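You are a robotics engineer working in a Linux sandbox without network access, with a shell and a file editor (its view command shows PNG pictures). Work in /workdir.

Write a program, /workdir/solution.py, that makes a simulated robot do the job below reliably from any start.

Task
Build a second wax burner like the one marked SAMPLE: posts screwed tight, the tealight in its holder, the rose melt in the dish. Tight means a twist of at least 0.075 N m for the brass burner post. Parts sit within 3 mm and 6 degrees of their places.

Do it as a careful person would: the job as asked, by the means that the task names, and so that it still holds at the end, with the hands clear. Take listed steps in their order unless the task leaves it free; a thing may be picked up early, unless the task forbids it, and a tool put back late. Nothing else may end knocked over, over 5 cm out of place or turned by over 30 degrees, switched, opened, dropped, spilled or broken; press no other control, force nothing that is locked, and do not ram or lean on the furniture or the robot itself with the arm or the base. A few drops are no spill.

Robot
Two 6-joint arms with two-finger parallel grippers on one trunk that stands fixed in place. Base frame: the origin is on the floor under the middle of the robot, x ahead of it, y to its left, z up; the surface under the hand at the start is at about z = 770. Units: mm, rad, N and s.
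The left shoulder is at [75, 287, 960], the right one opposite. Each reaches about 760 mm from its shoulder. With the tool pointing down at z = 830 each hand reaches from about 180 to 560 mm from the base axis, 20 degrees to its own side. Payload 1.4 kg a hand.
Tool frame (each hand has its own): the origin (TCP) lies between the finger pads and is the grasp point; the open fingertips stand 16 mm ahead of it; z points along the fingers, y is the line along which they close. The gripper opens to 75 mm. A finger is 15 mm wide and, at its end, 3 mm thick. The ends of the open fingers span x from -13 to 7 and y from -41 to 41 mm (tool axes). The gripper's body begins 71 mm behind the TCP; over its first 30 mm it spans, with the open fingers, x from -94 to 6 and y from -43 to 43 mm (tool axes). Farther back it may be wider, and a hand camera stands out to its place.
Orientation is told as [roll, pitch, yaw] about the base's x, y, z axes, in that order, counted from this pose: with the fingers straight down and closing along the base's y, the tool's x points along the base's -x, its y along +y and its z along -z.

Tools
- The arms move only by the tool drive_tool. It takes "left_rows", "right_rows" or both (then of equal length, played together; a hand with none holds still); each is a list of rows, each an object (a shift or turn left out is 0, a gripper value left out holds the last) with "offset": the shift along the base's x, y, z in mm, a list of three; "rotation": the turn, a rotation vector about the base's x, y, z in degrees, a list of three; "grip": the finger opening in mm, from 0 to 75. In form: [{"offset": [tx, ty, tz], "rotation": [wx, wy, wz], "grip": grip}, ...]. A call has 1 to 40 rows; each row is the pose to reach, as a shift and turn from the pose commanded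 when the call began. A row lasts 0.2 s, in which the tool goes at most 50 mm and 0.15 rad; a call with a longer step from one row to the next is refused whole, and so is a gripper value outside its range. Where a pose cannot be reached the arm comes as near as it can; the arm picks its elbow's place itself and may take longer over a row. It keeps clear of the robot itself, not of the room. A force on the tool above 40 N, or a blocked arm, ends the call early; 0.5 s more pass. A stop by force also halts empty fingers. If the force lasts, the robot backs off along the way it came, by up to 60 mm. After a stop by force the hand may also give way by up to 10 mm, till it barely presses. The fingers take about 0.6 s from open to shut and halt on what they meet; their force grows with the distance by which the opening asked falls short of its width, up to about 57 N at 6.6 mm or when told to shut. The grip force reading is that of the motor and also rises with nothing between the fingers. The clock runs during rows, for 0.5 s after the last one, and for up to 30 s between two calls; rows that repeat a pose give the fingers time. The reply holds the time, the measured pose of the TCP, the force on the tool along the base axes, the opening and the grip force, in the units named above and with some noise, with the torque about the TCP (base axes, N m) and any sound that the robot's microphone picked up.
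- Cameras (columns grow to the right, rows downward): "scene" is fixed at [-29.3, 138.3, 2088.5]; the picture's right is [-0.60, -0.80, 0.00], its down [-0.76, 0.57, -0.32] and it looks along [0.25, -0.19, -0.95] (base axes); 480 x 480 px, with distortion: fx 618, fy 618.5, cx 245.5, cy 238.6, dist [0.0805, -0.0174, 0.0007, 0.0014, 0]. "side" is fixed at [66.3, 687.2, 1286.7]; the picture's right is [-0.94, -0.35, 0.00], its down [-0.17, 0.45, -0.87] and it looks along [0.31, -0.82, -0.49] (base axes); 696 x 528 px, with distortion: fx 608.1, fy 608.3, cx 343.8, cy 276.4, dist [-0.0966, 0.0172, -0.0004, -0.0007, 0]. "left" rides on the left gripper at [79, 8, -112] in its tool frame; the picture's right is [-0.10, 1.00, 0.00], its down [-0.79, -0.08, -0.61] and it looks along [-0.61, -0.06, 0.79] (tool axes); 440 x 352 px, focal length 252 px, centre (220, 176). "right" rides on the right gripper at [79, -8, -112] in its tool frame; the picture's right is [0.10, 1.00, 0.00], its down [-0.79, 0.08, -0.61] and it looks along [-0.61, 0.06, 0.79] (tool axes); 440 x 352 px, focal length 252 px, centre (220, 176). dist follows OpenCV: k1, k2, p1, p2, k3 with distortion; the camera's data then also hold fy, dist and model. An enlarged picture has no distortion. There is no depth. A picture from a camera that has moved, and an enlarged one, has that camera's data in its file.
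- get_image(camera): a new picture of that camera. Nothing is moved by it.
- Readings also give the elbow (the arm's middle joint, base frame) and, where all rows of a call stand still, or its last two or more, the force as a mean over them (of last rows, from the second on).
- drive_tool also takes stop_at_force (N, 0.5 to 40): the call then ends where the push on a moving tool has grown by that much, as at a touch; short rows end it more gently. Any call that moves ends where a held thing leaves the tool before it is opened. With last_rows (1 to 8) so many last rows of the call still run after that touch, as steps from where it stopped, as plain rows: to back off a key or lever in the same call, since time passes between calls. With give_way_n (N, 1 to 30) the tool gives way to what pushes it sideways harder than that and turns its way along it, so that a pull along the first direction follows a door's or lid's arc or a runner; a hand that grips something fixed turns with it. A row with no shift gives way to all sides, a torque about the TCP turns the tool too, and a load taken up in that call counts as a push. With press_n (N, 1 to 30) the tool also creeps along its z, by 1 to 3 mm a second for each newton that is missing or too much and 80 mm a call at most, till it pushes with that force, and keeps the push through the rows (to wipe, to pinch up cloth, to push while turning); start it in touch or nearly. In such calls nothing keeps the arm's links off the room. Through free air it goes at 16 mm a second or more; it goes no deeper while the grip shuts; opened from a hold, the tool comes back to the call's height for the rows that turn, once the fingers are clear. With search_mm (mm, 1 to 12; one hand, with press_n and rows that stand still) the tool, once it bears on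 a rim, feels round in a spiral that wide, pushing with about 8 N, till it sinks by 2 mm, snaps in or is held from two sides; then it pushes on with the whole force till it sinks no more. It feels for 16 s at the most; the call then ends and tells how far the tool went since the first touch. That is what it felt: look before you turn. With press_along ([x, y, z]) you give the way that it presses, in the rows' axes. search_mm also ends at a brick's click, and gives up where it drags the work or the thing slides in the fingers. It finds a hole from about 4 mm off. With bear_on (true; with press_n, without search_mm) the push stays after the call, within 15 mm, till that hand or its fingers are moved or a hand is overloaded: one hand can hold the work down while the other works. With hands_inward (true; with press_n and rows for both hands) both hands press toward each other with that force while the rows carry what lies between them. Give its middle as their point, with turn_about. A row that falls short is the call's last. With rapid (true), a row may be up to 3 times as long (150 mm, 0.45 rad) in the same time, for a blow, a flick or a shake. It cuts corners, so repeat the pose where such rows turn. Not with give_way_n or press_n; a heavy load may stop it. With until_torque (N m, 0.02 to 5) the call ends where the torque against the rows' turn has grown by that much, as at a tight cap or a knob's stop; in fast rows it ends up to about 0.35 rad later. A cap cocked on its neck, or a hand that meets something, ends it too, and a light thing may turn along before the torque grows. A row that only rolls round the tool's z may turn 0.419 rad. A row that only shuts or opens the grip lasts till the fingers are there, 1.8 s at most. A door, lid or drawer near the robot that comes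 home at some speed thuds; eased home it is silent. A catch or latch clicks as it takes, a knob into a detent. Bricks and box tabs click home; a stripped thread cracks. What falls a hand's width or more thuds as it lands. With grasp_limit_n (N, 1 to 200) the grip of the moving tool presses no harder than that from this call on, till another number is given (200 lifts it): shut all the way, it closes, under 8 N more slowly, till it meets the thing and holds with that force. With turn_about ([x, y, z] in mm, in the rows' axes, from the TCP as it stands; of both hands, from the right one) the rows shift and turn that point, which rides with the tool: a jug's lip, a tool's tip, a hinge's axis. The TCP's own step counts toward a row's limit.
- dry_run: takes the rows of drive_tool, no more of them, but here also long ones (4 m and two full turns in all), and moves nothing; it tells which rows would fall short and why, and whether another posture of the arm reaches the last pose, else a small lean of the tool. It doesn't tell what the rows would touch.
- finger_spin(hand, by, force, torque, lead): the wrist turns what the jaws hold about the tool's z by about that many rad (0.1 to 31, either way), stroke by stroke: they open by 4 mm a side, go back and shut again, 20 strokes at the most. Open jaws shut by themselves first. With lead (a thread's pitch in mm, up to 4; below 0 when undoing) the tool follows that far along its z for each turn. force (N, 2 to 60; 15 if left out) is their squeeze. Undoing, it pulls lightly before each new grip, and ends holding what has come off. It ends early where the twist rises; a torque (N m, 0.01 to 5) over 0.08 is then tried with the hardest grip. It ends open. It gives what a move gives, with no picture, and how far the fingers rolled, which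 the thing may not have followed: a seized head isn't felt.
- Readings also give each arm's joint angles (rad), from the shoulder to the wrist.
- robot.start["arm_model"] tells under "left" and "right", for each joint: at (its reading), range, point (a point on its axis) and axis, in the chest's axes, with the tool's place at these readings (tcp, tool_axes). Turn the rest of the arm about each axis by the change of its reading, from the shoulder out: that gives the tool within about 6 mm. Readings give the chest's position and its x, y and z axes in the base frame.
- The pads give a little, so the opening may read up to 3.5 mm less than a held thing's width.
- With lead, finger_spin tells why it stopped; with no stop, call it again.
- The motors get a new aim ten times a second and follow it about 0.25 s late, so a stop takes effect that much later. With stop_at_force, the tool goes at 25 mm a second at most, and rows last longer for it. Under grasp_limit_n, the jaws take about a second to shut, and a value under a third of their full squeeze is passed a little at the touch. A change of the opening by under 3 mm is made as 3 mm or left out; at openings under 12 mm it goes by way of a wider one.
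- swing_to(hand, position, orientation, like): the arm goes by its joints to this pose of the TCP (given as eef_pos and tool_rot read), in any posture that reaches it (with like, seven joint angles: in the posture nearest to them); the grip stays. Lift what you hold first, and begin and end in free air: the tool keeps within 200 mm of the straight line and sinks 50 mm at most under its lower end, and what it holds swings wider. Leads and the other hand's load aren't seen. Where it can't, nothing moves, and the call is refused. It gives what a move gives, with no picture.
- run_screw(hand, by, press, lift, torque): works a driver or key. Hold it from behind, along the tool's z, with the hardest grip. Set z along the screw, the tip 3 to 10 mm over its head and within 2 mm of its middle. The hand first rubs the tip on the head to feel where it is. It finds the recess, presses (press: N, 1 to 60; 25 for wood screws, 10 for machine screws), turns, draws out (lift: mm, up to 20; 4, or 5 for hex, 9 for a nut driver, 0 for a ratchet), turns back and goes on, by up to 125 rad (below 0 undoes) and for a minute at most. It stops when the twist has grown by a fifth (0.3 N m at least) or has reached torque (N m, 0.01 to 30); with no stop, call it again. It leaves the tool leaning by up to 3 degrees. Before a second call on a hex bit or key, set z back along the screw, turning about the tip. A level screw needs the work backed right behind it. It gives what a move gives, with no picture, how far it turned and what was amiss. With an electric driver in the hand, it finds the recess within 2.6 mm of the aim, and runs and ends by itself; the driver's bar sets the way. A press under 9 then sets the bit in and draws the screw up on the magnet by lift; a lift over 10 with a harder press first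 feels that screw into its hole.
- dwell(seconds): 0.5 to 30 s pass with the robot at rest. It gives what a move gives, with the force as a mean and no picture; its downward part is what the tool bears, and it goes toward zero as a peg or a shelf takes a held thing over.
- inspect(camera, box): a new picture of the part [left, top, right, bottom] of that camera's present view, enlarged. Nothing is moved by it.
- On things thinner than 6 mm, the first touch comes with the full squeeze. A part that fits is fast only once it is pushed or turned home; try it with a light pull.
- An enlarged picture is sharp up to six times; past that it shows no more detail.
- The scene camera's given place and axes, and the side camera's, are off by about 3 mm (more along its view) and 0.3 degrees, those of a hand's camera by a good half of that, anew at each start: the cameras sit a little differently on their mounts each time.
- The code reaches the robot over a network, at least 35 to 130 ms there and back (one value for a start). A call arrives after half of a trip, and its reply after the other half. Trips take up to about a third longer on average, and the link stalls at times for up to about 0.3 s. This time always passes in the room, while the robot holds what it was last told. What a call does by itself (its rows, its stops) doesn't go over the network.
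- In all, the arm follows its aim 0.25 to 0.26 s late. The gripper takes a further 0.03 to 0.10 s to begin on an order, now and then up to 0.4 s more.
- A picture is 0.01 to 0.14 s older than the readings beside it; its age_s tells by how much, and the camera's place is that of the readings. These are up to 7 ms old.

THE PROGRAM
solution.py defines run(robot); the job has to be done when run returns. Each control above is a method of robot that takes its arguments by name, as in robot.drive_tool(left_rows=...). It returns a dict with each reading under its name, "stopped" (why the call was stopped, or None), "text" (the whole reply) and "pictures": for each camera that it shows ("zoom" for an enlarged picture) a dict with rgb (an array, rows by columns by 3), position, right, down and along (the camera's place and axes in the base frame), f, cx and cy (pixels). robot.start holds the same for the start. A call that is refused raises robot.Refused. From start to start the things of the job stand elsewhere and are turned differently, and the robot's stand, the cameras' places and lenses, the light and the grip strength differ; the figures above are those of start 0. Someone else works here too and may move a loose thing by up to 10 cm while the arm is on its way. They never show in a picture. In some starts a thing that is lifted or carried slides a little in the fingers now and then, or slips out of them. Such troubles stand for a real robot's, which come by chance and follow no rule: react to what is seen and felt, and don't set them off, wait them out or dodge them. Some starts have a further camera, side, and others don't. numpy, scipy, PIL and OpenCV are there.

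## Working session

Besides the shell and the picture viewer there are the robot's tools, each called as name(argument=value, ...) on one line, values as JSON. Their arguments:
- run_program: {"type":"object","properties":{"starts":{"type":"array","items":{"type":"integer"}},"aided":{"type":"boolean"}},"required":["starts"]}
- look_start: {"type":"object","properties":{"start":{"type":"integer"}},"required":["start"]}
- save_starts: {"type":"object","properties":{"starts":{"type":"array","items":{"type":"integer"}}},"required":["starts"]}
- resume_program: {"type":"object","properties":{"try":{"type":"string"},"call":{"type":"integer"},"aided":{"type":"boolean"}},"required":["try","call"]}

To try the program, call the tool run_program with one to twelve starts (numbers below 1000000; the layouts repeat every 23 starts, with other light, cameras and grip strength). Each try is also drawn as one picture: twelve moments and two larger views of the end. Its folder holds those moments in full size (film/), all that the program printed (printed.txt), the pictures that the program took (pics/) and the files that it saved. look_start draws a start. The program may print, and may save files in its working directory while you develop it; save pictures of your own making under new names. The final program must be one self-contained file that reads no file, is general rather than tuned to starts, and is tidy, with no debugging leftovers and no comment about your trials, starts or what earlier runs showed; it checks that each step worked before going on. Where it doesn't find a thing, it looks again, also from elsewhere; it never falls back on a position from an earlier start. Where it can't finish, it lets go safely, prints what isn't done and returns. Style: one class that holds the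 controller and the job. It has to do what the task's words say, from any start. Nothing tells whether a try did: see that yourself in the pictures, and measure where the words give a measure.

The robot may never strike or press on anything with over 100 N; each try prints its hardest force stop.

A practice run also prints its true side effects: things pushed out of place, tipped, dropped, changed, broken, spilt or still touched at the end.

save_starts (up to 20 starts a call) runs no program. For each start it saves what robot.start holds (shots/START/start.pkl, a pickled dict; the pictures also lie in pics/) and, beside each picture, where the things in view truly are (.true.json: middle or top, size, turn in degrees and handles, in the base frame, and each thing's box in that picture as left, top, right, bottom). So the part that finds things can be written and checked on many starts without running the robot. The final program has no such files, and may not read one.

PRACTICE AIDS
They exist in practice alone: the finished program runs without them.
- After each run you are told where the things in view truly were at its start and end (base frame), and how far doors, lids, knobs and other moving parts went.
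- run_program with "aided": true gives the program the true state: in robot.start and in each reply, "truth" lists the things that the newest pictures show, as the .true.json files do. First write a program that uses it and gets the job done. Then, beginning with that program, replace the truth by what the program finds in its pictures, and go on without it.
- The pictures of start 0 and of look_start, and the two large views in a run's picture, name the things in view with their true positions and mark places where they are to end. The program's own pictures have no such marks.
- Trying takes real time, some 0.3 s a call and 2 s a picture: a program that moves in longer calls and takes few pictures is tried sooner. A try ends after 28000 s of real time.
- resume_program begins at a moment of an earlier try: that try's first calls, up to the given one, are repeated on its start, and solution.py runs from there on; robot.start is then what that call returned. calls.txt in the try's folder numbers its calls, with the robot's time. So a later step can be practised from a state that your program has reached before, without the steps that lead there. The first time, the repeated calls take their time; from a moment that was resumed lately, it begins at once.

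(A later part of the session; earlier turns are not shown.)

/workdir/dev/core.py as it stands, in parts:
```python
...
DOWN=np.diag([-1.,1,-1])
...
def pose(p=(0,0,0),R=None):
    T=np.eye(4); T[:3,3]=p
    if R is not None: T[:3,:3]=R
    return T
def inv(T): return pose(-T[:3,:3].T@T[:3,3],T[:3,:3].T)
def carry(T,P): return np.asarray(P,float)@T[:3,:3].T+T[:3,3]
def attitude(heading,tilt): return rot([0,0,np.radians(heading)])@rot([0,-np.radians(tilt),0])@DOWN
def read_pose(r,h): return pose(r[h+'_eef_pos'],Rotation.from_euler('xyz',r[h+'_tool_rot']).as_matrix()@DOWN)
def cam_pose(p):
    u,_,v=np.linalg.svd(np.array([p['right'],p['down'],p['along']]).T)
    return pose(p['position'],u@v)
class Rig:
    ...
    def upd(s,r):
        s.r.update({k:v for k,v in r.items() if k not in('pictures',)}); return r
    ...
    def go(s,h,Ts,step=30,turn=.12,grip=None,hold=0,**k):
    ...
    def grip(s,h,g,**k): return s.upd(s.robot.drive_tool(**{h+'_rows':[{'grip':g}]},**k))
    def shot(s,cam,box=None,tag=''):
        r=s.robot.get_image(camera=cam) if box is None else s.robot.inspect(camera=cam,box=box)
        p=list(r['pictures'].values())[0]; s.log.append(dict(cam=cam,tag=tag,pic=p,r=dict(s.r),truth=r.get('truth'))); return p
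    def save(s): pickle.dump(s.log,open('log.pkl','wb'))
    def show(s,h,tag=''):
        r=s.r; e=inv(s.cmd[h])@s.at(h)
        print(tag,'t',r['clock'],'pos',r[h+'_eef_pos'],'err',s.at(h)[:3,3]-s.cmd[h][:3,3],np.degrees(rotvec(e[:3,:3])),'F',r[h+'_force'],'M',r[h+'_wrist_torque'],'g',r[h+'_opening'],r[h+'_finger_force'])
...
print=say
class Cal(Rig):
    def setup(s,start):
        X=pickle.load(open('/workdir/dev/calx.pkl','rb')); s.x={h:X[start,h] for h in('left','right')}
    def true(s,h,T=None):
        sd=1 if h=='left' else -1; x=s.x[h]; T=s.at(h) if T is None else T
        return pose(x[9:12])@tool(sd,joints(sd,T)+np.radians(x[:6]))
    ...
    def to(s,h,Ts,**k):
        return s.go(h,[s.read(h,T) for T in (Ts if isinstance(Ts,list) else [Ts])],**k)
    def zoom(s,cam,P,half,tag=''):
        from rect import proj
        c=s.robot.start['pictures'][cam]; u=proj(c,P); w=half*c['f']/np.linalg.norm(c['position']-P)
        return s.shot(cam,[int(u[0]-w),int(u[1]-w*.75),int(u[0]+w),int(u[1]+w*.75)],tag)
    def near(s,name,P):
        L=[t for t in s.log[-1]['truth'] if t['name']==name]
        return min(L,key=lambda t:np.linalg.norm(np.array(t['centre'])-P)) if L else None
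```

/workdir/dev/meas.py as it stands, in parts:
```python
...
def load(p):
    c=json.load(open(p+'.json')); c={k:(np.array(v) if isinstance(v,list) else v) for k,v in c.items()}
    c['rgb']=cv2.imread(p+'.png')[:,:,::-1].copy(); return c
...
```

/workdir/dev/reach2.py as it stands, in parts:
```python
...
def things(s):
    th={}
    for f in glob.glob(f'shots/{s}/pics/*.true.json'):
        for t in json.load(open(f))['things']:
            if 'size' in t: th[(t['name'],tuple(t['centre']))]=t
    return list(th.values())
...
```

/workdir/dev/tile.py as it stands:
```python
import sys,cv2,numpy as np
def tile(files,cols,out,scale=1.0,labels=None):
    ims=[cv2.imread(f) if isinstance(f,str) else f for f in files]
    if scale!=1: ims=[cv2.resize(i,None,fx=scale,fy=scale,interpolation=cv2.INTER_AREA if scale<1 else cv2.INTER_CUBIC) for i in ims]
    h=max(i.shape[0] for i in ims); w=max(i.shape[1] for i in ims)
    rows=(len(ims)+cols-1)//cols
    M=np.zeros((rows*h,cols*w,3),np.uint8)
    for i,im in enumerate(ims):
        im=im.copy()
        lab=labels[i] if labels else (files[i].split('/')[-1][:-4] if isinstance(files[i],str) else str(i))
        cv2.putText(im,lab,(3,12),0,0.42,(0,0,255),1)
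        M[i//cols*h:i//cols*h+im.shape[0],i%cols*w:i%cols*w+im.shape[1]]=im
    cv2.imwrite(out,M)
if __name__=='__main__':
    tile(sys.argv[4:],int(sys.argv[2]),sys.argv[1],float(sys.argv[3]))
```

```bash
cd /workdir; cat dev/lay2.py; python3 - <<'E'
import json,glob
for s in range(23):
    T={}
    for f in glob.glob(f'shots/{s}/pics/*.true.json')+glob.glob(f'shots/{s}/*.true.json'):
        d=json.load(open(f))
        d=d if isinstance(d,list) else d.get('things',d)
        for t in d:
            T.setdefault(t['name'],set()).add((tuple(int(v) for v in t['centre'][:2]),t.get('yaw')))
    g=lambda n:sorted(T.get(n,[]))
    f=lambda n:' '.join('%d,%d'%a for a,y in g(n))
    print(s,'base',g('slate burner base'),'blk',g('post block') or [ (k,v) for k,v in T.items() if 'block' in k],'ring',f('wooden burner ring'),'dish',f('melting dish'),'hold',f('tealight holder'),'tea',f('tealight'),'rose',f('wax rose melt'),'samp',f('sample wax burner'))
E
```

```text
import json,glob,pickle,numpy as np
names=set()
for s in range(23):
    th={}
    for f in glob.glob(f'shots/{s}/pics/*.true.json'):
        for t in json.load(open(f))['things']:
            names.add(t['name'])
            if 'size' not in t: continue
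            th[(t['name'],tuple(t['centre']))]=t
    print(s,[ (int(t['centre'][0]),int(t['centre'][1])) for k,t in sorted(th.items(),key=lambda a:a[0][1][1]) if 'candle box' in t['name']], [t['centre'] for t in th.values() if 'base' in t['name']])
print(names)
0 base [((434, -13), -1.0)] blk [((565, 45), -99.0)] ring 435,-230 dish 305,49 hold 306,-214 tea 335,-394 rose 361,286 samp 632,-230
1 base [((470, 59), 101.0)] blk [((611, 266), -97.0)] ring 523,-111 dish 453,200 hold 396,-128 tea 553,-251 rose 371,374 samp 
2 base [((528, -26), -141.0)] blk [((434, 208), -92.0)] ring 438,-205 dish 346,99 hold 325,-178 tea 323,-16 rose 594,184 samp 632,-230
3 base [((405, 9), 179.0)] blk [((449, 193), -88.0)] ring 462,-147 dish 336,205 hold 547,82 tea 339,-244 rose 472,370 samp 632,-180
4 base [((497, 5), 65.0)] blk [((511, 245), -123.0)] ring 442,-246 dish 371,165 hold 367,73 tea 367,-3 rose 285,173 samp 632,-180
5 base [((448, 0), 91.0)] blk [((432, 210), -99.0)] ring 411,-234 dish 579,120 hold 517,-400 tea 537,-143 rose 699,149 samp 682,-230
6 base [((446, 18), -114.0)] blk [((432, 229), -79.0)] ring 455,-199 dish 306,176 hold 407,-330 tea 331,-119 rose 547,321 samp 632,-180
7 base [((480, 51), 120.0)] blk [((434, 262), -69.0)] ring 465,-156 dish 337,78 hold 310,-96 tea 355,-219 rose 433,419 samp 632,-130
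8 base [((412, -28), -88.0)] blk [] ring 404,-193 dish 561,-73 hold 284,-23 tea 319,-313 rose 443,163 samp 632,-230
9 base [((421, -89), -97.0)] blk [] ring 437,-359 dish 452,56 hold 458,-203 tea 564,-108 rose 300,66 samp 
10 base [((421, -38), -100.0)] blk [((638, 132), -116.0)] ring 517,-235 dish 409,98 hold 501,97 tea 391,-188 rose 393,225 samp 
11 base [((416, -45), -85.0)] blk [((477, 152), -95.0)] ring 440,-261 dish 301,86 hold 561,-99 tea 349,-153 rose 327,189 samp 632,-230
12 base [((406, 24), -90.0)] blk [((584, 188), -96.0)] ring 379,-146 dish 392,185 hold 299,14 tea 345,-314 rose 372,282 samp 632,-180
13 base [((547, 29), -146.0)] blk [((520, 226), -95.0)] ring 581,-215 dish 463,-151 hold 699,17 tea 470,-273 rose 649,271 samp 
14 base [((587, -173), -94.0)] blk [((485, 100), -92.0)] ring 439,-342 dish 319,2 hold 438,-73 tea 398,-218 rose 402,156 samp 632,-330
15 base [((546, -92), -43.0)] blk [((425, 139), -89.0)] ring 364,-252 dish 331,74 hold 377,-115 tea 321,-371 rose 523,38 samp 632,-280
16 base [((339, -46), 24.0)] blk [((537, 104), -106.0)] ring 429,-226 dish 344,110 hold 513,-97 tea 309,-249 rose 342,199 samp 632,-230
17 base [((568, 46), 105.0)] blk [((446, 298), -92.0)] ring 506,-175 dish 373,150 hold 399,20 tea 378,-220 rose 591,345 samp 
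18 base [((425, -53), -17.0)] blk [((365, 198), -69.0)] ring 434,-220 dish 283,-4 hold 318,-264 tea 318,-191 rose 512,223 samp 632,-230
19 base [((461, 45), -89.0)] blk [((408, 215), -101.0)] ring 444,-103 dish 322,-5 hold 333,82 tea 436,-245 rose 457,387 samp 632,-180
20 base [((489, 27), -121.0)] blk [((482, 258), -80.0)] ring 434,-264 dish 324,155 hold 356,-85 tea 320,-164 rose 335,325 samp 632,-180
21 base [((504, -67), -22.0)] blk [((514, 124), -89.0)] ring 504,-319 dish 354,-63 hold 378,92 tea 349,-174 rose 387,246 samp 
22 base [((409, 25), -89.0)] blk [((448, 213), -88.0)] ring 407,-271 dish 465,-132 hold 330,-137 tea 302,-26 rose 364,219 samp 632,-180
```

```bash
cd /workdir; cat > solution.py <<'E'
import sys; sys.path.append('/workdir/dev')
from core import *
def run(robot):
    g=Cal(robot); g.setup(22); h='left'
    g.go('right',pose([260,-420,990],DOWN))
    stud=np.array([385.3,64.4,793.5]); R=attitude(-10,30); tip=np.array([3,0,16.])
    at=lambda P,R=R:pose(P-R@tip,R)
    g.to(h,at(stud+[0,0,40]),grip=24)
    g.to(h,at(stud+[0,0,10]),step=10,hold=1); g.show(h,'above')
    g.to(h,at(stud),hold=1,step=4); g.show(h,'at'); g.shot(h)
    g.grip(h,0,grasp_limit_n=200); g.show(h,'grip')
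    for d,a in (((-30,30),-10),((-50,60),-10),((-60,80),-10)):
        g.to(h,at(stud+[*d,0],attitude(a,30)),step=5,turn=.05,hold=1); g.show(h,f'drag {d} {a}'); g.shot(h); print(g.near('slate burner base',stud))
    g.grip(h,24); g.to(h,at(stud+[-60,80,120]))
    g.save()
E
```

```text
(no output)
```

run_program(starts=[22], aided=true)

```text
start 22: the program ran to its end; ended at 21 s after 14 calls; force stops 0; side effects: none; picture: runs/010_start22/film.png
truly, at the start (base frame, mm): slate burner base middle [409.0, 25.0, 784.0], turned -89.0 degrees; tealight holder middle [330.0, -137.0, 777.0], turned 51.0 degrees; tealight middle [302.0, -26.0, 778.0], turned -57.0 degrees; wooden burner ring middle [407.0, -271.0, 776.0], turned -110.0 degrees; melting dish middle [465.0, -132.0, 782.0], turned 86.0 degrees; wax rose melt middle [364.0, 219.0, 787.0], turned -137.0 degrees; brass burner post middle [447.0, 268.0, 824.0], turned -88.0 degrees; brass burner post middle [448.0, 213.0, 824.0], turned -88.0 degrees; brass burner post middle [450.0, 158.0, 824.0], turned -88.0 degrees; post block middle [448.0, 213.0, 781.0], turned -88.0 degrees; small candle box middle [618.0, 90.0, 1147.0], turned -92.0 degrees; small candle box middle [628.0, 370.0, 1147.0], turned -90.0 degrees; sample wax burner middle [632.0, -180.0, 846.0], turned -90.0 degrees
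truly, at the end (base frame, mm): slate burner base middle [353.0, 95.0, 784.0], turned -88.0 degrees; tealight holder middle [330.0, -137.0, 777.0], turned 51.0 degrees; tealight middle [302.0, -26.0, 778.0], turned -57.0 degrees; wooden burner ring middle [407.0, -271.0, 776.0], turned -110.0 degrees; melting dish middle [465.0, -132.0, 782.0], turned 86.0 degrees; wax rose melt middle [364.0, 219.0, 787.0], turned -137.0 degrees; brass burner post middle [447.0, 268.0, 824.0], turned -88.0 degrees; brass burner post middle [448.0, 213.0, 824.0], turned -88.0 degrees; brass burner post middle [450.0, 158.0, 824.0], turned -88.0 degrees; post block middle [448.0, 213.0, 781.0], turned -88.0 degrees; measuring jug middle [414.0, -533.0, 830.0], turned 70.0 degrees; small candle box middle [618.0, 90.0, 1147.0], turned -92.0 degrees; small candle box middle [628.0, 190.0, 1147.0], turned -95.0 degrees; small candle box middle [618.0, 280.0, 1147.0], turned -85.0 degrees; six-petal silicone mould middle [628.0, -350.0, 1119.0], turned 90.0 degrees; small candle box middle [628.0, 370.0, 1147.0], turned -90.0 degrees
truly, parts that move: top hutch drawer slides from 0 (shut) to 368 (open) mm: 0 at the start, 0 to 0 on the way, 0 at the end; left hutch door turns from 0 (shut) to 108 (open) degrees: 0 at the start, 0 to 0 on the way, 0 at the end
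```

```bash
cd /workdir; cat dev/fit1.py; python3 - <<'E'
import json,glob
z=set()
for s in range(23):
    for f in glob.glob(f'shots/{s}/pics/*.true.json'):
        for t in json.load(open(f))['things']:
            if 'size' in t: z.add((t['name'],tuple(t['foot_top_z'])))
for a in sorted(z): print(a)
E
```

```text
from core import *
from tile import tile
def circle(x,y,z,r,step=3.):
    a=np.linspace(0,2*np.pi,max(12,int(2*np.pi*r/step)),endpoint=False); c,s=np.cos(a),np.sin(a)
    return np.c_[x+r*c,y+r*s,np.full(len(a),z)],np.c_[-s,c,0*a]
def walls(x,y,r,z0,z1,eye,step=2.):
    d=np.hypot(eye[0]-x,eye[1]-y); P=[];T=[]
    z=np.linspace(z0,z1,max(2,int((z1-z0)/step)))
    if d<=r: return np.zeros((0,3)),np.zeros((0,3))
    for s in(1,-1):
        a=np.arctan2(eye[1]-y,eye[0]-x)+s*np.arccos(r/d)
        P.append(np.c_[np.full(len(z),x+r*np.cos(a)),np.full(len(z),y+r*np.sin(a)),z]); T.append(np.tile([0,0,-s*1.],(len(z),1)))
    return np.vstack(P),np.vstack(T)
def hidden(P,eye,solids):
    d=eye-P; d/=np.linalg.norm(d,axis=1)[:,None]
    Q=P[:,None]+d[:,None]*np.r_[.6,1.2,2,3,4.5,np.arange(6,140,3.)][None,:,None]; h=np.zeros(len(P),bool)
    for x,y,ri,ro,z0,z1 in solids:
        r=np.hypot(Q[...,0]-x,Q[...,1]-y); h|=((r>ri+.1)&(r<ro-.1)&(Q[...,2]>z0+.05)&(Q[...,2]<z1-.05)).any(1)
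    return h
ST=[(46*np.cos(a),46*np.sin(a)) for a in np.radians([90,210,330])]
BASE=dict(rims=[(0,0,19,64),(0,0,19,25.6)],walls=[(x,y,3,20,26.5) for x,y in ST],solids=[(0,0,26,64,0,19)]+[(x,y,-1,3,19,29) for x,y in ST])
def finger_mask(p,Tc,opening,margin=2):
    m=np.zeros(p['rgb'].shape[:2],np.uint8); g=opening/2
    def poly(P):
        Q=carry(inv(Tc),P); uv=np.c_[p['cx']+p['f']*Q[:,0]/Q[:,2],p['cy']+p['f']*Q[:,1]/Q[:,2]]
        cv2.fillConvexPoly(m,cv2.convexHull(uv.astype(np.int32)),1)
    e=margin
    for s in(1,-1):
        poly([(x,s*y,z) for x,z,t in ((7+e,16+e,3),(-7-e,16+e,3),(7+e,-25,12),(-45,-25,12)) for y in(g-e,g+t+e)])
        poly([(x,s*y,z) for x,z,t in ((7+e,-25,12),(-45,-25,12),(7+e,-66,24),(-94,-55,24)) for y in(g-e,g+t+e)])
    poly([(x,y,z) for x in(7+e,-94) for y in(-50,50) for z in(-62,-95)])
    return m
def project(p,Q): return np.c_[p['cx']+p['f']*Q[:,0]/Q[:,2],p['cy']+p['f']*Q[:,1]/Q[:,2]]
def fit(p,mask,shape,T,widths=(10,6,4,2.5,1.5,1.5),prior=(10,10,10,.05,.05,.1),draw=None):
    lab=cv2.GaussianBlur(cv2.cvtColor(p['rgb'].astype(np.float32)/255,cv2.COLOR_RGB2LAB),(0,0),.6)
    H,W=mask.shape; T0=T.copy()
    for w in widths:
        eye=inv(T)[:3,3]
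        parts=[circle(*c) for c in shape['rims']]+[walls(*c,eye) for c in shape['walls']]
        P=np.vstack([a for a,b in parts]); D=np.vstack([b for a,b in parts])
        uv=project(p,carry(T,P)); t=project(p,carry(T,P+D*.1))-uv; t/=np.linalg.norm(t,axis=1)[:,None]; n=np.c_[t[:,1],-t[:,0]]
        ok=~hidden(P,eye,shape['solids'])&(uv[:,0]>2)&(uv[:,0]<W-2)&(uv[:,1]>2)&(uv[:,1]<H-2)
        ok[ok]=mask[uv[ok,1].astype(int),uv[ok,0].astype(int)]==0
        P,uv,t,n=P[ok],uv[ok],t[ok],n[ok]
        s=np.arange(-w-1,w+1.01,.25); g=uv[:,None]+n[:,None]*s[None,:,None]-.5
        pr=sum(cv2.remap(lab,(g[...,0]+k*t[:,:1]).astype(np.float32),(g[...,1]+k*t[:,1:]).astype(np.float32),cv2.INTER_CUBIC,borderMode=cv2.BORDER_REPLICATE) for k in(-1,0,1))/3
        e=np.linalg.norm(pr[:,4:]-pr[:,:-4],axis=2); s=s[2:-2]
        peak=(e[:,1:-1]>=e[:,:-2])&(e[:,1:-1]>e[:,2:])
        sc=np.minimum(e[:,1:-1],8+.1*e[:,1:-1])*peak*np.exp(-.5*(s[1:-1]/w)**2); i=sc.argmax(1)+1; k=np.arange(len(i))
        a,b,c=e[k,i-1],e[k,i],e[k,i+1]; off=s[i]+.125*(a-c)/np.minimum(a-2*b+c,-1e-6)
        wt=np.clip(b/6,0,1)**2*(sc.max(1)>0); off=np.where(wt>0,off,0); tgt=uv+n*off[:,None]
        for it in range(4):
            r=((project(p,carry(T,P))-tgt)*n).sum(1)
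            J=np.stack([(((project(p,carry(T@pose(d[:3],rot(d[3:])),P))-tgt)*n).sum(1)-r)/d.max() for d in np.diag([.01]*3+[1e-4]*3)],1)
            sg=max(.25,w/(2+2*it)); k=wt/(1+(r/sg)**2)/sg**2
            E=inv(T0)@T; x=np.r_[E[:3,3],rotvec(E[:3,:3])]; Pi=np.diag(1/np.array(prior)**2)
            d=np.linalg.solve(J.T@(J*k[:,None])+Pi,-J.T@(k*r)-Pi@x); T=T@pose(d[:3],rot(d[3:]))
    if draw is not None:
        im=cv2.resize(p['rgb'][:,:,::-1],None,fx=2,fy=2,interpolation=cv2.INTER_CUBIC)
        for u,q in zip(project(p,carry(T,P)),np.abs(r)): cv2.circle(im,(int(u[0]*2),int(u[1]*2)),1,(0,255,0) if q<.5 else (0,0,255),-1)
        cs,_=cv2.findContours(cv2.resize(mask,None,fx=2,fy=2),cv2.RETR_LIST,cv2.CHAIN_APPROX_NONE); cv2.drawContours(im,cs,-1,(255,255,0),1)
        draw.append(im)
    return T,np.mean(np.abs(r)<.5),r,P
if __name__=='__main__':
    import sys
    out=[]
    for run in ('006_start12','006_start22'):
        L=pickle.load(open(f'runs/{run}/log.pkl','rb')); ims=[]
        for e in L:
            h=e['cam']; p=e['pic']; Tr=read_pose(e['r'],h); Tc=inv(Tr)@cam_pose(p)
            b=truth(e,'slate burner base')[0]; B=pose([*b['centre'][:2],770],rot([0,0,np.radians(b['yaw'])]))
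            mask=finger_mask(p,Tc,75); T=inv(cam_pose(p))@B
            # coarse: slide the dark disc
            g=cv2.cvtColor(p['rgb'],cv2.COLOR_RGB2LAB).astype(np.float32); dark=((g[...,0]<125)&(g[...,2]<134)&(g[...,1]>120)).astype(np.float32)*2-1; dark[mask>0]=0
            tpl=np.zeros_like(dark); cv2.fillConvexPoly(tpl,cv2.convexHull(project(p,carry(T,np.vstack([circle(0,0,19,64)[0],circle(0,0,0,64)[0]]))).astype(np.int32)),1)
            sc=cv2.matchTemplate(cv2.copyMakeBorder(dark,50,50,50,50,0),tpl,cv2.TM_CCORR); iy,ix=np.unravel_index(sc.argmax(),sc.shape)
            T=pose(R=rot([-(iy-50)/p['f'],(ix-50)/p['f'],0]))@T
            T,q,r,P=fit(p,mask,dict(BASE,walls=[]),T,widths=(5,4,3,2))
            # yaw by brightest studs
            best=max(np.radians(np.arange(-10,10.1,.5)),key=lambda a:sum(g[int(u[1]),int(u[0]),0] for z in(21,23,25,27) for u in np.clip(project(p,carry(T@pose(R=rot([0,0,a])),[(x,y,z) for x,y in ST])),0,351)))
            T,q,r,P=fit(p,mask,BASE,T@pose(R=rot([0,0,best])),widths=(2,1.5,1.5,1),draw=ims)
            true=B@inv(T)@inv(Tc)
            print(run,h,round(q,2),true[:3,3]-Tr[:3,3],np.degrees(rotvec(true[:3,:3]@Tr[:3,:3].T)),np.array(e['r'][h+'_joint angles']))
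            out.append(dict(run=run,h=h,true=true,read=Tr,q=e['r'][h+'_joint angles'],qual=q,Tc=Tc,model=e['r']['arm_model'][h],B=B))
    pickle.dump(out,open('dev/cal.pkl','wb'))
    tile([ims[i] for i in(0,5,30,35)],2,'dev/t.png',.9)
('brass burner post', (776.0, 872.0))
('four-petal silicone mould', (1107.0, 1131.0))
('measuring jug', (770.0, 890.0))
('melting dish', (770.0, 794.0))
('nine-petal silicone mould', (1107.0, 1131.0))
('post block', (770.0, 792.0))
('sample wax burner', (770.0, 921.0))
('six-petal silicone mould', (1107.0, 1131.0))
('slate burner base', (770.0, 799.0))
('small candle box', (1107.0, 1187.0))
('tealight', (770.0, 787.0))
('tealight holder', (770.0, 784.0))
('wax rose melt', (770.0, 804.0))
('wooden burner ring', (770.0, 781.0))
```

```bash
cd /workdir; cat > solution.py <<'E'
import sys; sys.path.append('/workdir/dev')
from core import *
def run(robot):
    g=Cal(robot); g.setup(22); h='left'
    g.go('right',pose([260,-420,990],DOWN))
    P=np.array([300,260,950.])
    for hd in (-60,30):
        for op in (75,38):
            g.to(h,pose(P,attitude(hd,0)),grip=op,hold=2); g.upd(robot.dwell(seconds=1)); g.zoom('side',P+[10,0,45],130)
    g.go('left',pose([260,420,990],DOWN)); 
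    g.to('right',pose([300,0,950],attitude(90,0)),grip=38,hold=2); g.zoom('side',np.array([300,0,1000.]),130)
    g.to('right',pose([300,0,950],attitude(70,-29)),grip=38,hold=2); g.zoom('side',np.array([300,0,1000.]),130)
    g.save()
E
```

```text
(no output)
```

run_program(starts=[22], aided=true)

```text
start 22: the program crashed; ended at 26 s after 16 calls; force stops 0; side effects: none; picture: runs/011_start22/film.png
truly, at the start (base frame, mm): slate burner base middle [409.0, 25.0, 784.0], turned -89.0 degrees; tealight holder middle [330.0, -137.0, 777.0], turned 51.0 degrees; tealight middle [302.0, -26.0, 778.0], turned -57.0 degrees; wooden burner ring middle [407.0, -271.0, 776.0], turned -110.0 degrees; melting dish middle [465.0, -132.0, 782.0], turned 86.0 degrees; wax rose melt middle [364.0, 219.0, 787.0], turned -137.0 degrees; brass burner post middle [447.0, 268.0, 824.0], turned -88.0 degrees; brass burner post middle [448.0, 213.0, 824.0], turned -88.0 degrees; brass burner post middle [450.0, 158.0, 824.0], turned -88.0 degrees; post block middle [448.0, 213.0, 781.0], turned -88.0 degrees; small candle box middle [618.0, 90.0, 1147.0], turned -92.0 degrees; small candle box middle [628.0, 370.0, 1147.0], turned -90.0 degrees; sample wax burner middle [632.0, -180.0, 846.0], turned -90.0 degrees
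truly, at the end (base frame, mm): slate burner base middle [409.0, 25.0, 784.0], turned -89.0 degrees; tealight holder middle [330.0, -137.0, 777.0], turned 51.0 degrees; tealight middle [302.0, -26.0, 778.0], turned -57.0 degrees; wooden burner ring middle [407.0, -271.0, 776.0], turned -110.0 degrees; melting dish middle [465.0, -132.0, 782.0], turned 86.0 degrees; wax rose melt middle [364.0, 219.0, 787.0], turned -137.0 degrees; brass burner post middle [447.0, 268.0, 824.0], turned -88.0 degrees; brass burner post middle [448.0, 213.0, 824.0], turned -88.0 degrees; brass burner post middle [450.0, 158.0, 824.0], turned -88.0 degrees; post block middle [448.0, 213.0, 781.0], turned -88.0 degrees; small candle box middle [618.0, 90.0, 1147.0], turned -92.0 degrees; small candle box middle [628.0, 370.0, 1147.0], turned -90.0 degrees; sample wax burner middle [632.0, -180.0, 846.0], turned -90.0 degrees; small candle box middle [618.0, 280.0, 1147.0], turned -85.0 degrees; small candle box middle [628.0, 190.0, 1147.0], turned -95.0 degrees; top hutch drawer middle [427.0, -250.0, 604.0], slid to 0.0 (shut 0.0, open 368.0)
truly, parts that move: top hutch drawer slides from 0 (shut) to 368 (open) mm: 0 at the start, 0 to 0 on the way, 0 at the end
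Traceback (most recent call last):
  File "solution.py", line 12, in run
    g.to('right',pose([300,0,950],attitude(70,-29)),grip=38,hold=2); g.zoom('side',np.array([300,0,1000.]),130)
    ~~~~^^^^^^^^^^^^^^^^^^^^^^^^^^^^^^^^^^^^^^^^^^^^^^^^^^^^^^^^^^^
  File "/workdir/dev/core.py", line 76, in to
    return s.go(h,[s.read(h,T) for T in (Ts if isinstance(Ts,list) else [Ts])],**k)
                   ~~~~~~^^^^^
  File "/workdir/dev/core.py", line 74, in read
    return tool(sd,joints(sd,pose(-x[9:12])@T)-np.radians(x[:6]))
                   ~~~~~~~~~~~~~~~~~~~~~~~~~~~^~~~~~~~~~~~~~~~~~
TypeError: unsupported operand type(s) for -: 'NoneType' and 'float'
```

```bash
cd /workdir; ls runs/011_start22/pics | grep png; python3 dev/tile.py dev/t.png 3 0.75 runs/011_start22/pics/*zoom*.png
```

```text
000_left.png
000_right.png
000_scene.png
000_side.png
005_zoom.png
008_zoom.png
013_zoom.png
016_zoom.png
020_zoom.png
```

View /workdir/dev/t.png

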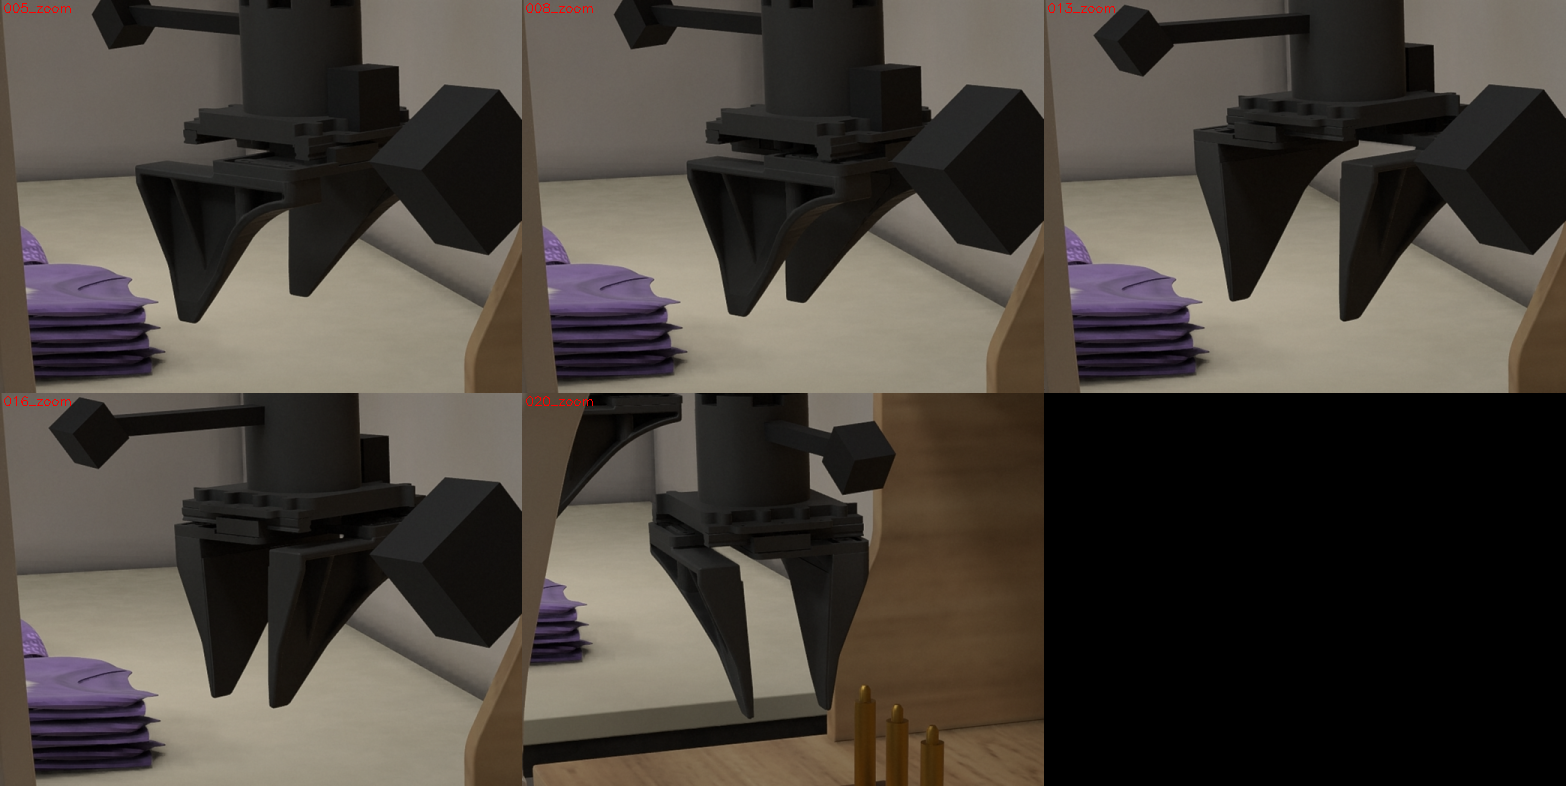

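```bash
cd /workdir; cat > solution.py <<'E'
import sys,os; sys.path.append('/workdir/dev')
from core import *
from reach2 import things
def run(robot):
    s=int(os.getcwd().split('start')[-1])
    g=Cal(robot); g.setup(s)
    park={'left':pose([260,420,990],DOWN),'right':pose([260,-420,990],DOWN)}
    for h in park: g.go(h,park[h])
    th=things(s)
    for name,half in (('slate burner base',85),('wooden burner ring',80),('melting dish',50),('tealight holder',42),('tealight',38),('wax rose melt',38),('post block',120)):
        t=[t for t in th if t['name']==name][0]; P=np.array(t['centre'],float); h='left' if P[1]>0 else 'right'; sd=1 if h=='left' else -1
        az=np.degrees(np.arctan2(P[1]-300*sd,P[0]-60))
        for tilt in (5,30):
            if P[0]>470 and tilt<10: continue
            R=attitude(az,tilt); up=110 if half>60 else 60
            if name=='post block': up=170
            p=np.array([P[0],P[1],t['foot_top_z'][1]])-R[:,2]*up-R[:,0]*(20 if half>60 else 0)
            g.to(h,[pose([*g.true(h)[:2,3],960],g.true(h)[:3,:3]),pose([*p[:2],960],R),pose(p,R)],hold=2); g.upd(robot.dwell(seconds=.5))
            C=g.true(h)@inv(read_pose(robot.start,h))@cam_pose(robot.start['pictures'][h]); Q=carry(inv(C),P); u=np.array([220,176])+252*Q[:2]/Q[2]; w=half*252/Q[2]
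            box=np.clip([u[0]-w,u[1]-w*.8,u[0]+w,u[1]+w*.8],0,[440,352,440,352]).astype(int).tolist()
            g.shot(h,box,name); g.log[-1]['box']=box; g.log[-1]['true']=g.true(h)
        g.to(h,pose([*g.true(h)[:2,3],960],g.true(h)[:3,:3])); g.go(h,park[h])
    g.save()
E
```

```text
(no output)
```

run_program(starts=[22], aided=true)

```text
start 22: the program crashed; ended at 4 s after 2 calls; force stops 0; side effects: none; picture: runs/012_start22/film.png
truly, at the start (base frame, mm): slate burner base middle [409.0, 25.0, 784.0], turned -89.0 degrees; tealight holder middle [330.0, -137.0, 777.0], turned 51.0 degrees; tealight middle [302.0, -26.0, 778.0], turned -57.0 degrees; wooden burner ring middle [407.0, -271.0, 776.0], turned -110.0 degrees; melting dish middle [465.0, -132.0, 782.0], turned 86.0 degrees; wax rose melt middle [364.0, 219.0, 787.0], turned -137.0 degrees; brass burner post middle [447.0, 268.0, 824.0], turned -88.0 degrees; brass burner post middle [448.0, 213.0, 824.0], turned -88.0 degrees; brass burner post middle [450.0, 158.0, 824.0], turned -88.0 degrees; post block middle [448.0, 213.0, 781.0], turned -88.0 degrees; small candle box middle [618.0, 90.0, 1147.0], turned -92.0 degrees; small candle box middle [628.0, 370.0, 1147.0], turned -90.0 degrees; sample wax burner middle [632.0, -180.0, 846.0], turned -90.0 degrees
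truly, at the end (base frame, mm): slate burner base middle [409.0, 25.0, 784.0], turned -89.0 degrees; tealight holder middle [330.0, -137.0, 777.0], turned 51.0 degrees; tealight middle [302.0, -26.0, 778.0], turned -57.0 degrees; wooden burner ring middle [407.0, -271.0, 776.0], turned -110.0 degrees; melting dish middle [465.0, -132.0, 782.0], turned 86.0 degrees; wax rose melt middle [364.0, 219.0, 787.0], turned -137.0 degrees; brass burner post middle [447.0, 268.0, 824.0], turned -88.0 degrees; brass burner post middle [448.0, 213.0, 824.0], turned -88.0 degrees; brass burner post middle [450.0, 158.0, 824.0], turned -88.0 degrees; measuring jug middle [414.0, -533.0, 830.0], turned 70.0 degrees; post block middle [448.0, 213.0, 781.0], turned -88.0 degrees; six-petal silicone mould middle [628.0, -350.0, 1119.0], turned 90.0 degrees; small candle box middle [628.0, 370.0, 1147.0], turned -90.0 degrees; small candle box middle [618.0, 280.0, 1147.0], turned -85.0 degrees
Traceback (most recent call last):
  File "solution.py", line 11, in run
    t=[t for t in th if t['name']==name][0]; P=np.array(t['centre'],float); h='left' if P[1]>0 else 'right'; sd=1 if h=='left' else -1
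      ~~~~~~~~~~~~~~~~~~~~~~~~~~~~~~~~~~^^^
IndexError: list index out of range
```

```bash
cd /workdir; sed -i "s#glob.glob(f'shots#glob.glob(f'/workdir/shots#" dev/reach2.py
```

```text
(no output)
```

run_program(starts=[22], aided=true)

```text
start 22: the program crashed; ended at 4 s after 2 calls; force stops 0; side effects: none; picture: runs/013_start22/film.png
truly, at the start (base frame, mm): slate burner base middle [409.0, 25.0, 784.0], turned -89.0 degrees; tealight holder middle [330.0, -137.0, 777.0], turned 51.0 degrees; tealight middle [302.0, -26.0, 778.0], turned -57.0 degrees; wooden burner ring middle [407.0, -271.0, 776.0], turned -110.0 degrees; melting dish middle [465.0, -132.0, 782.0], turned 86.0 degrees; wax rose melt middle [364.0, 219.0, 787.0], turned -137.0 degrees; brass burner post middle [447.0, 268.0, 824.0], turned -88.0 degrees; brass burner post middle [448.0, 213.0, 824.0], turned -88.0 degrees; brass burner post middle [450.0, 158.0, 824.0], turned -88.0 degrees; post block middle [448.0, 213.0, 781.0], turned -88.0 degrees; small candle box middle [618.0, 90.0, 1147.0], turned -92.0 degrees; small candle box middle [628.0, 370.0, 1147.0], turned -90.0 degrees; sample wax burner middle [632.0, -180.0, 846.0], turned -90.0 degrees
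truly, at the end (base frame, mm): slate burner base middle [409.0, 25.0, 784.0], turned -89.0 degrees; tealight holder middle [330.0, -137.0, 777.0], turned 51.0 degrees; tealight middle [302.0, -26.0, 778.0], turned -57.0 degrees; wooden burner ring middle [407.0, -271.0, 776.0], turned -110.0 degrees; melting dish middle [465.0, -132.0, 782.0], turned 86.0 degrees; wax rose melt middle [364.0, 219.0, 787.0], turned -137.0 degrees; brass burner post middle [447.0, 268.0, 824.0], turned -88.0 degrees; brass burner post middle [448.0, 213.0, 824.0], turned -88.0 degrees; brass burner post middle [450.0, 158.0, 824.0], turned -88.0 degrees; measuring jug middle [414.0, -533.0, 830.0], turned 70.0 degrees; post block middle [448.0, 213.0, 781.0], turned -88.0 degrees; six-petal silicone mould middle [628.0, -350.0, 1119.0], turned 90.0 degrees; small candle box middle [628.0, 370.0, 1147.0], turned -90.0 degrees; small candle box middle [618.0, 280.0, 1147.0], turned -85.0 degrees
Traceback (most recent call last):
  File "solution.py", line 18, in run
    g.to(h,[pose([*g.true(h)[:2,3],960],g.true(h)[:3,:3]),pose([*p[:2],960],R),pose(p,R)],hold=2); g.upd(robot.dwell(seconds=.5))
    ~~~~^^^^^^^^^^^^^^^^^^^^^^^^^^^^^^^^^^^^^^^^^^^^^^^^^^^^^^^^^^^^^^^^^^^^^^^^^^^^^^^^^^^^^^^^^
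  File "/workdir/dev/core.py", line 76, in to
    return s.go(h,[s.read(h,T) for T in (Ts if isinstance(Ts,list) else [Ts])],**k)
                   ~~~~~~^^^^^
  File "/workdir/dev/core.py", line 74, in read
    return tool(sd,joints(sd,pose(-x[9:12])@T)-np.radians(x[:6]))
                   ~~~~~~~~~~~~~~~~~~~~~~~~~~~^~~~~~~~~~~~~~~~~~
TypeError: unsupported operand type(s) for -: 'NoneType' and 'float'
```

```bash
cd /workdir; d=$(ls -d runs/* | tail -1); python3 dev/tile.py dev/t.png 4 0.9 $d/pics/*zoom*.png; python3 - <<E
import pickle
for e in pickle.load(open('$d/log.pkl','rb')):
    p=e['pic']; print(e['tag'],e['box'],p['rgb'].shape,p['f'],p['cx'],p['cy'])
print(p.keys())
E
```

```text
[ WARN:0@0.010] global loadsave.cpp:275 findDecoder imread_('runs/013_start22/pics/*zoom*.png'): can't open/read file: check file path/integrity
Traceback (most recent call last):
  File "/workdir/dev/tile.py", line 15, in <module>
    tile(sys.argv[4:],int(sys.argv[2]),sys.argv[1],float(sys.argv[3]))
    ~~~~^^^^^^^^^^^^^^^^^^^^^^^^^^^^^^^^^^^^^^^^^^^^^^^^^^^^^^^^^^^^^^
  File "/workdir/dev/tile.py", line 4, in tile
    if scale!=1: ims=[cv2.resize(i,None,fx=scale,fy=scale,interpolation=cv2.INTER_AREA if scale<1 else cv2.INTER_CUBIC) for i in ims]
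                      ~~~~~~~~~~^^^^^^^^^^^^^^^^^^^^^^^^^^^^^^^^^^^^^^^^^^^^^^^^^^^^^^^^^^^^^^^^^^^^^^^^^^^^^^^^^^^^^^^
cv2.error: OpenCV(4.12.0) /io/opencv/modules/imgproc/src/resize.cpp:4208: error: (-215:Assertion failed) !ssize.empty() in function 'resize'

Traceback (most recent call last):
  File "<stdin>", line 2, in <module>
FileNotFoundError: [Errno 2] No such file or directory: 'runs/013_start22/log.pkl'
```

View /workdir/dev/t.png

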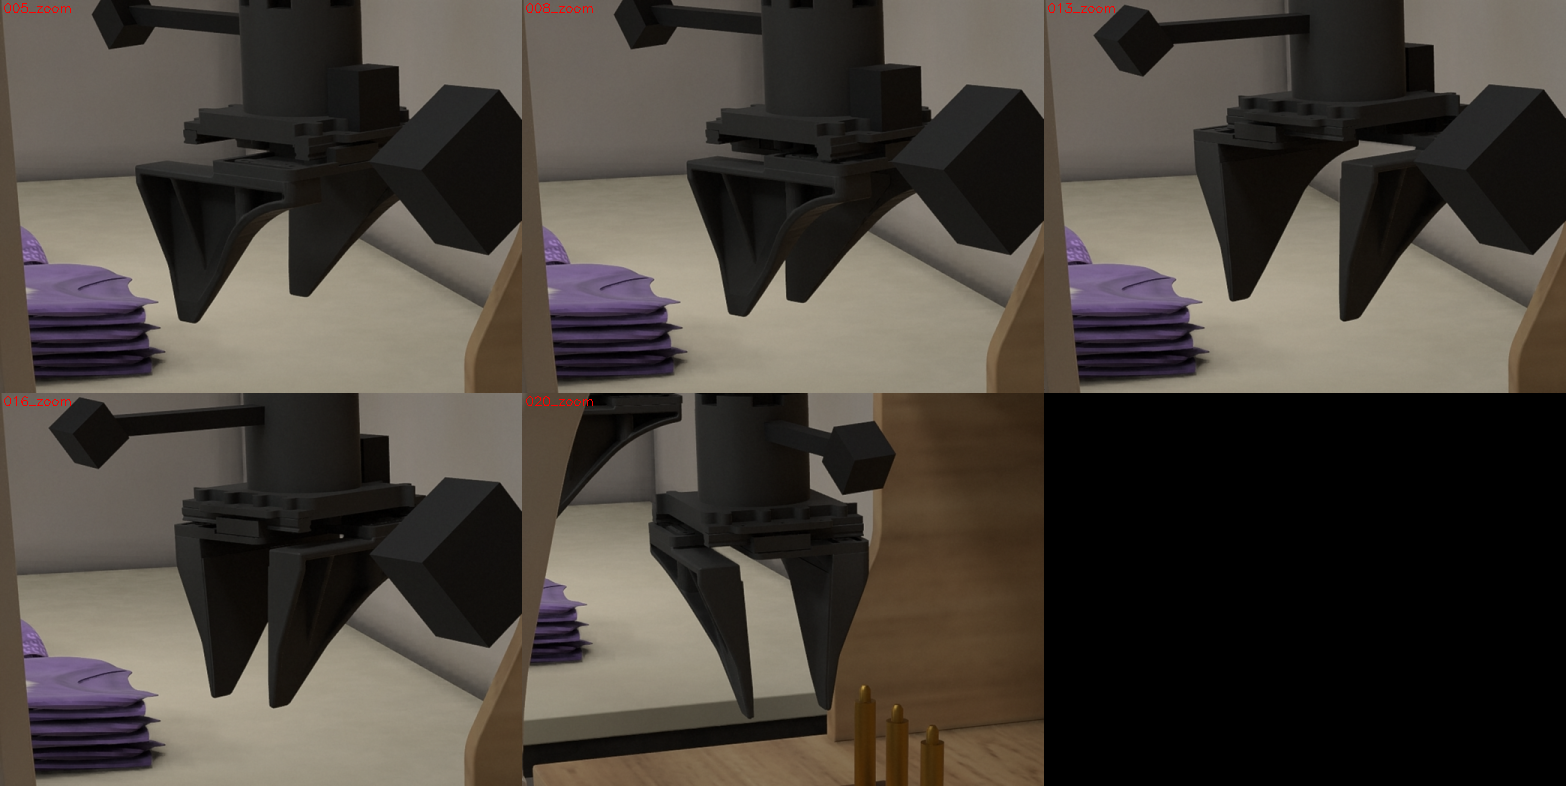

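```bash
mkdir -p /workdir/src && cd /workdir/src && cat > a_geometry.py <<'E'
"""Builds a wax burner like the sample: posts, tealight, ring, dish and rose melt.

Lengths are in mm. A pose is a 4 x 4 matrix. A stance is a hand's pose written as
(x, y, z, heading, tilt, bank), the angles in degrees; a positive tilt points the
fingers forward along the heading. A part's pose has its origin in the middle of its foot.
"""
from itertools import product
from types import SimpleNamespace as Record

import cv2
import numpy as np
from scipy.optimize import least_squares
from scipy.spatial.transform import Rotation

TABLE = 770.0
SIDES = {'left': 1, 'right': -1}
DOWN = np.diag([-1.0, 1.0, -1.0])


class Trouble(Exception):
    """A step that did not work out."""


# ---------------------------------------------------------------- poses

def pose(place=(0, 0, 0), turn=(0, 0, 0)):
    """The pose with this origin and this rotation vector or matrix."""
    turn = np.asarray(turn, float)
    result = np.eye(4)
    result[:3, :3] = turn if turn.ndim == 2 else cv2.Rodrigues(turn)[0]
    result[:3, 3] = place
    return result


def upright(x, y, z=TABLE, yaw=0.0):
    return pose((x, y, z), (0, 0, np.radians(yaw)))


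def inverse(frame):
    return pose(-frame[:3, :3].T @ frame[:3, 3], frame[:3, :3].T)


def carry(frame, points):
    return np.asarray(points, float) @ frame[:3, :3].T + frame[:3, 3]


def twist(frame):
    """A pose as six numbers: its origin and its rotation vector."""
    return np.r_[frame[:3, 3], Rotation.from_matrix(frame[:3, :3]).as_rotvec()]


def yaw_of(frame):
    return np.degrees(np.arctan2(frame[1, 0], frame[0, 0]))


def lean_of(frame):
    return np.degrees(np.arccos(np.clip(frame[2, 2], -1, 1)))


def wrap(angle, period=360):
    return (angle + period / 2) % period - period / 2


def unit(heading):
    return np.stack([np.cos(np.radians(heading)), np.sin(np.radians(heading)), 0 * np.asarray(heading)], -1)


def gap(one, other):
    """The level distance between two poses."""
    return np.linalg.norm(one[:2, 3] - other[:2, 3])


def frames(stances):
    stances = np.asarray(stances, float)
    flat = stances.reshape(-1, 6)
    result = np.tile(np.eye(4), (len(flat), 1, 1))
    result[:, :3, :3] = Rotation.from_euler('ZYX', flat[:, 3:] * [1, -1, 1], degrees=True).as_matrix() @ DOWN
    result[:, :3, 3] = flat[:, :3]
    return result.reshape(stances.shape[:-1] + (4, 4))


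def stance_of(frame):
    return np.r_[frame[:3, 3], Rotation.from_matrix(frame[:3, :3] @ DOWN).as_euler('ZYX', degrees=True) * [1, -1, 1]]


def shifted(stance, shift):
    return stance + np.r_[shift, 0, 0, 0]


def between(stances, step, turn):
    """Stances along the line through the given ones, at most so many mm and degrees apart."""
    result = []
    for one, other in zip(stances, stances[1:]):
        way = other - one
        count = int(max(np.linalg.norm(way[:3]) / step, np.linalg.norm(way[3:]) / turn)) + 1
        result.extend(one + way * (i + 1) / count for i in range(count))
    return np.array(result)


# ---------------------------------------------------------------- the arm

UPPER_ARM, FOREARM, BEND, WRIST_LINK = 264.0, np.hypot(245, 60), np.arctan2(60, 245), 74.0
WRIST = np.array([-44.0, 0.0, -166.3])
JOINT_LOW = np.array([-2.0, -1.4, 0.58, -1.45, -1.3, -1.96])
JOINT_HIGH = np.array([2.0, 1.95, 2.7, 1.45, 1.3, 1.96])


def solve_arm(side, tools):
    """Joint angles for tool poses (NaN out of reach), and balls (x, y, z, r) round the arm."""
    axes = tools[:, :3, :3]
    shoulder = np.array([60.0, 300.0 * side, 960.0])
    wrist = tools[:, :3, 3] + axes @ WRIST
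    azimuth = np.arctan2(wrist[:, 1] - shoulder[1], wrist[:, 0] - shoulder[0])
    ahead, across = unit(np.degrees(azimuth)), unit(np.degrees(azimuth) + 90)
    sway = np.sum(axes[:, :, 2] * across, 1)
    link = axes[:, :, 2] - across * sway[:, None]
    link /= np.linalg.norm(link, axis=1, keepdims=True)
    outward = np.cross(link, across)
    knuckle = wrist - WRIST_LINK * link
    far, high = np.sum((knuckle - shoulder) * ahead, 1) - 20, knuckle[:, 2] - shoulder[2]
    span = np.hypot(far, high)
    with np.errstate(invalid='ignore'):
        upper = np.arctan2(high, far) + np.arccos((UPPER_ARM ** 2 + span ** 2 - FOREARM ** 2) / (2 * UPPER_ARM * span))
    fore = np.arctan2(high - UPPER_ARM * np.sin(upper), far - UPPER_ARM * np.cos(upper)) - BEND
    angles = np.c_[azimuth, np.pi / 2 - upper, upper - fore, fore - np.arctan2(link[:, 2], np.sum(link * ahead, 1)),
                   np.arcsin(sway), np.arctan2(-np.sum(axes[:, :, 1] * outward, 1), -np.sum(axes[:, :, 0] * outward, 1))]
    elbow = shoulder + ahead * (20 + UPPER_ARM * np.cos(upper))[:, None] + np.outer(UPPER_ARM * np.sin(upper), [0, 0, 1])
    balls = [(knuckle + 18 * across, 36), (knuckle - 18 * across, 36), (wrist + 60 * outward, 39), (wrist, 34),
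             ((wrist + knuckle) / 2 + 45 * outward, 30)]
    balls += [(knuckle + (elbow - knuckle) * share, 38) for share in (0.2, 0.4, 0.7)]
    return angles, np.stack([np.c_[middle, np.full(len(tools), radius)] for middle, radius in balls], 1)


def tool_at(side, angles):
    return (pose((60, 300 * side, 960), (0, 0, angles[0])) @ pose((20, 0, 0), (0, angles[1], 0))
            @ pose((0, 0, UPPER_ARM), (0, angles[2] - np.pi / 2, 0)) @ pose((245, 0, 60), (0, angles[3] - np.pi / 2, 0))
            @ pose((0, 0, -WRIST_LINK), (angles[4], 0, 0)) @ pose(turn=(0, 0, angles[5])) @ pose(WRIST, DOWN))


# A finger is a flat web; for each depth along the tool's z: its back edge's x and its thickness.
WEB = [(16, -6, 3), (5, -15, 5), (-7, -26, 8), (-20, -37, 12), (-35, -50, 16), (-46, -72, 19), (-56, -94, 20),
       (-68, -94, 20)]


def finger_points(opening):
    return np.array([(x, side * (opening / 2 + out), z) for side in (1, -1) for z, back, thick in WEB
                     for x in np.linspace(6, back, 2 + (6 - back) // 18) for out in (0, thick)])


def hand_balls(opening):
    """Balls (x, y, z, r) in the tool's frame that stand for the fingers, the gripper and its camera."""
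    body = [(x, y, -71, 0) for x in np.linspace(6, -94, 7) for y in np.linspace(-43, 43, 6)]
    body += [(x, y, -92, 20) for x in (-14, -74) for y in (-24, 24)] + [(-44, 0, -120, 34)]
    camera = [(79, 0, -112, 24), (48, 0, -120, 12), (22, 0, -126, 12)]
    fingers = finger_points(opening)
    return np.vstack([np.c_[fingers, np.zeros(len(fingers))], body, camera])


def prism(frame, top, radius=0.0, half=(0, 0), bottom=0.0):
    """An obstacle: an upright box with rounded sides, as a row of numbers."""
    return [*frame[:2, 3], np.radians(yaw_of(frame)), *half, radius, bottom, top]


def distances(balls, prisms):
    """For each set of balls, the least distance to any of the obstacles."""
    x, y, z, radius = np.moveaxis(balls.astype(np.float32), -1, 0)
    least = np.full(len(balls), 99.0)
    for px, py, yaw, half_x, half_y, rounding, bottom, top in np.array(prisms, np.float32):
        along = np.abs((x - px) * np.cos(yaw) + (y - py) * np.sin(yaw)) - half_x
        across = np.abs((y - py) * np.cos(yaw) - (x - px) * np.sin(yaw)) - half_y
        level = np.hypot(along.clip(0), across.clip(0)) + np.maximum(along, across).clip(None, 0) - rounding
        high = np.maximum(z - top, bottom - z)
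        apart = np.hypot(level.clip(0), high.clip(0)) + np.maximum(level, high).clip(None, 0)
        least = np.minimum(least, (apart - radius).min(1))
    return least

E
cat > /workdir/dev/t.py <<'E'
import sys; sys.path.append('/workdir/src')
from a_geometry import *
import core
rng=np.random.default_rng(0)
S=np.c_[rng.uniform(250,450,200),rng.uniform(-100,400,200),rng.uniform(800,1000,200),rng.uniform(-90,60,200),rng.uniform(0,40,200),rng.uniform(-20,20,200)]
F=frames(S); q,b=solve_arm(1,F); ok=~np.isnan(q).any(1)
print(ok.mean(),max(abs(tool_at(1,a)-f).max() for a,f in zip(q[ok],F[ok])),abs(np.array([stance_of(f) for f in F])-S).max(),abs(core.attitude(20,30)-frames([0,0,0,20,30,0])[:3,:3]).max(),hand_balls(40).shape)
E
cd /workdir; python3 dev/t.py
```

```text
0.95 3.410605131648481e-13 2.842170943040401e-14 2.220446049250313e-16 (198, 4)
```

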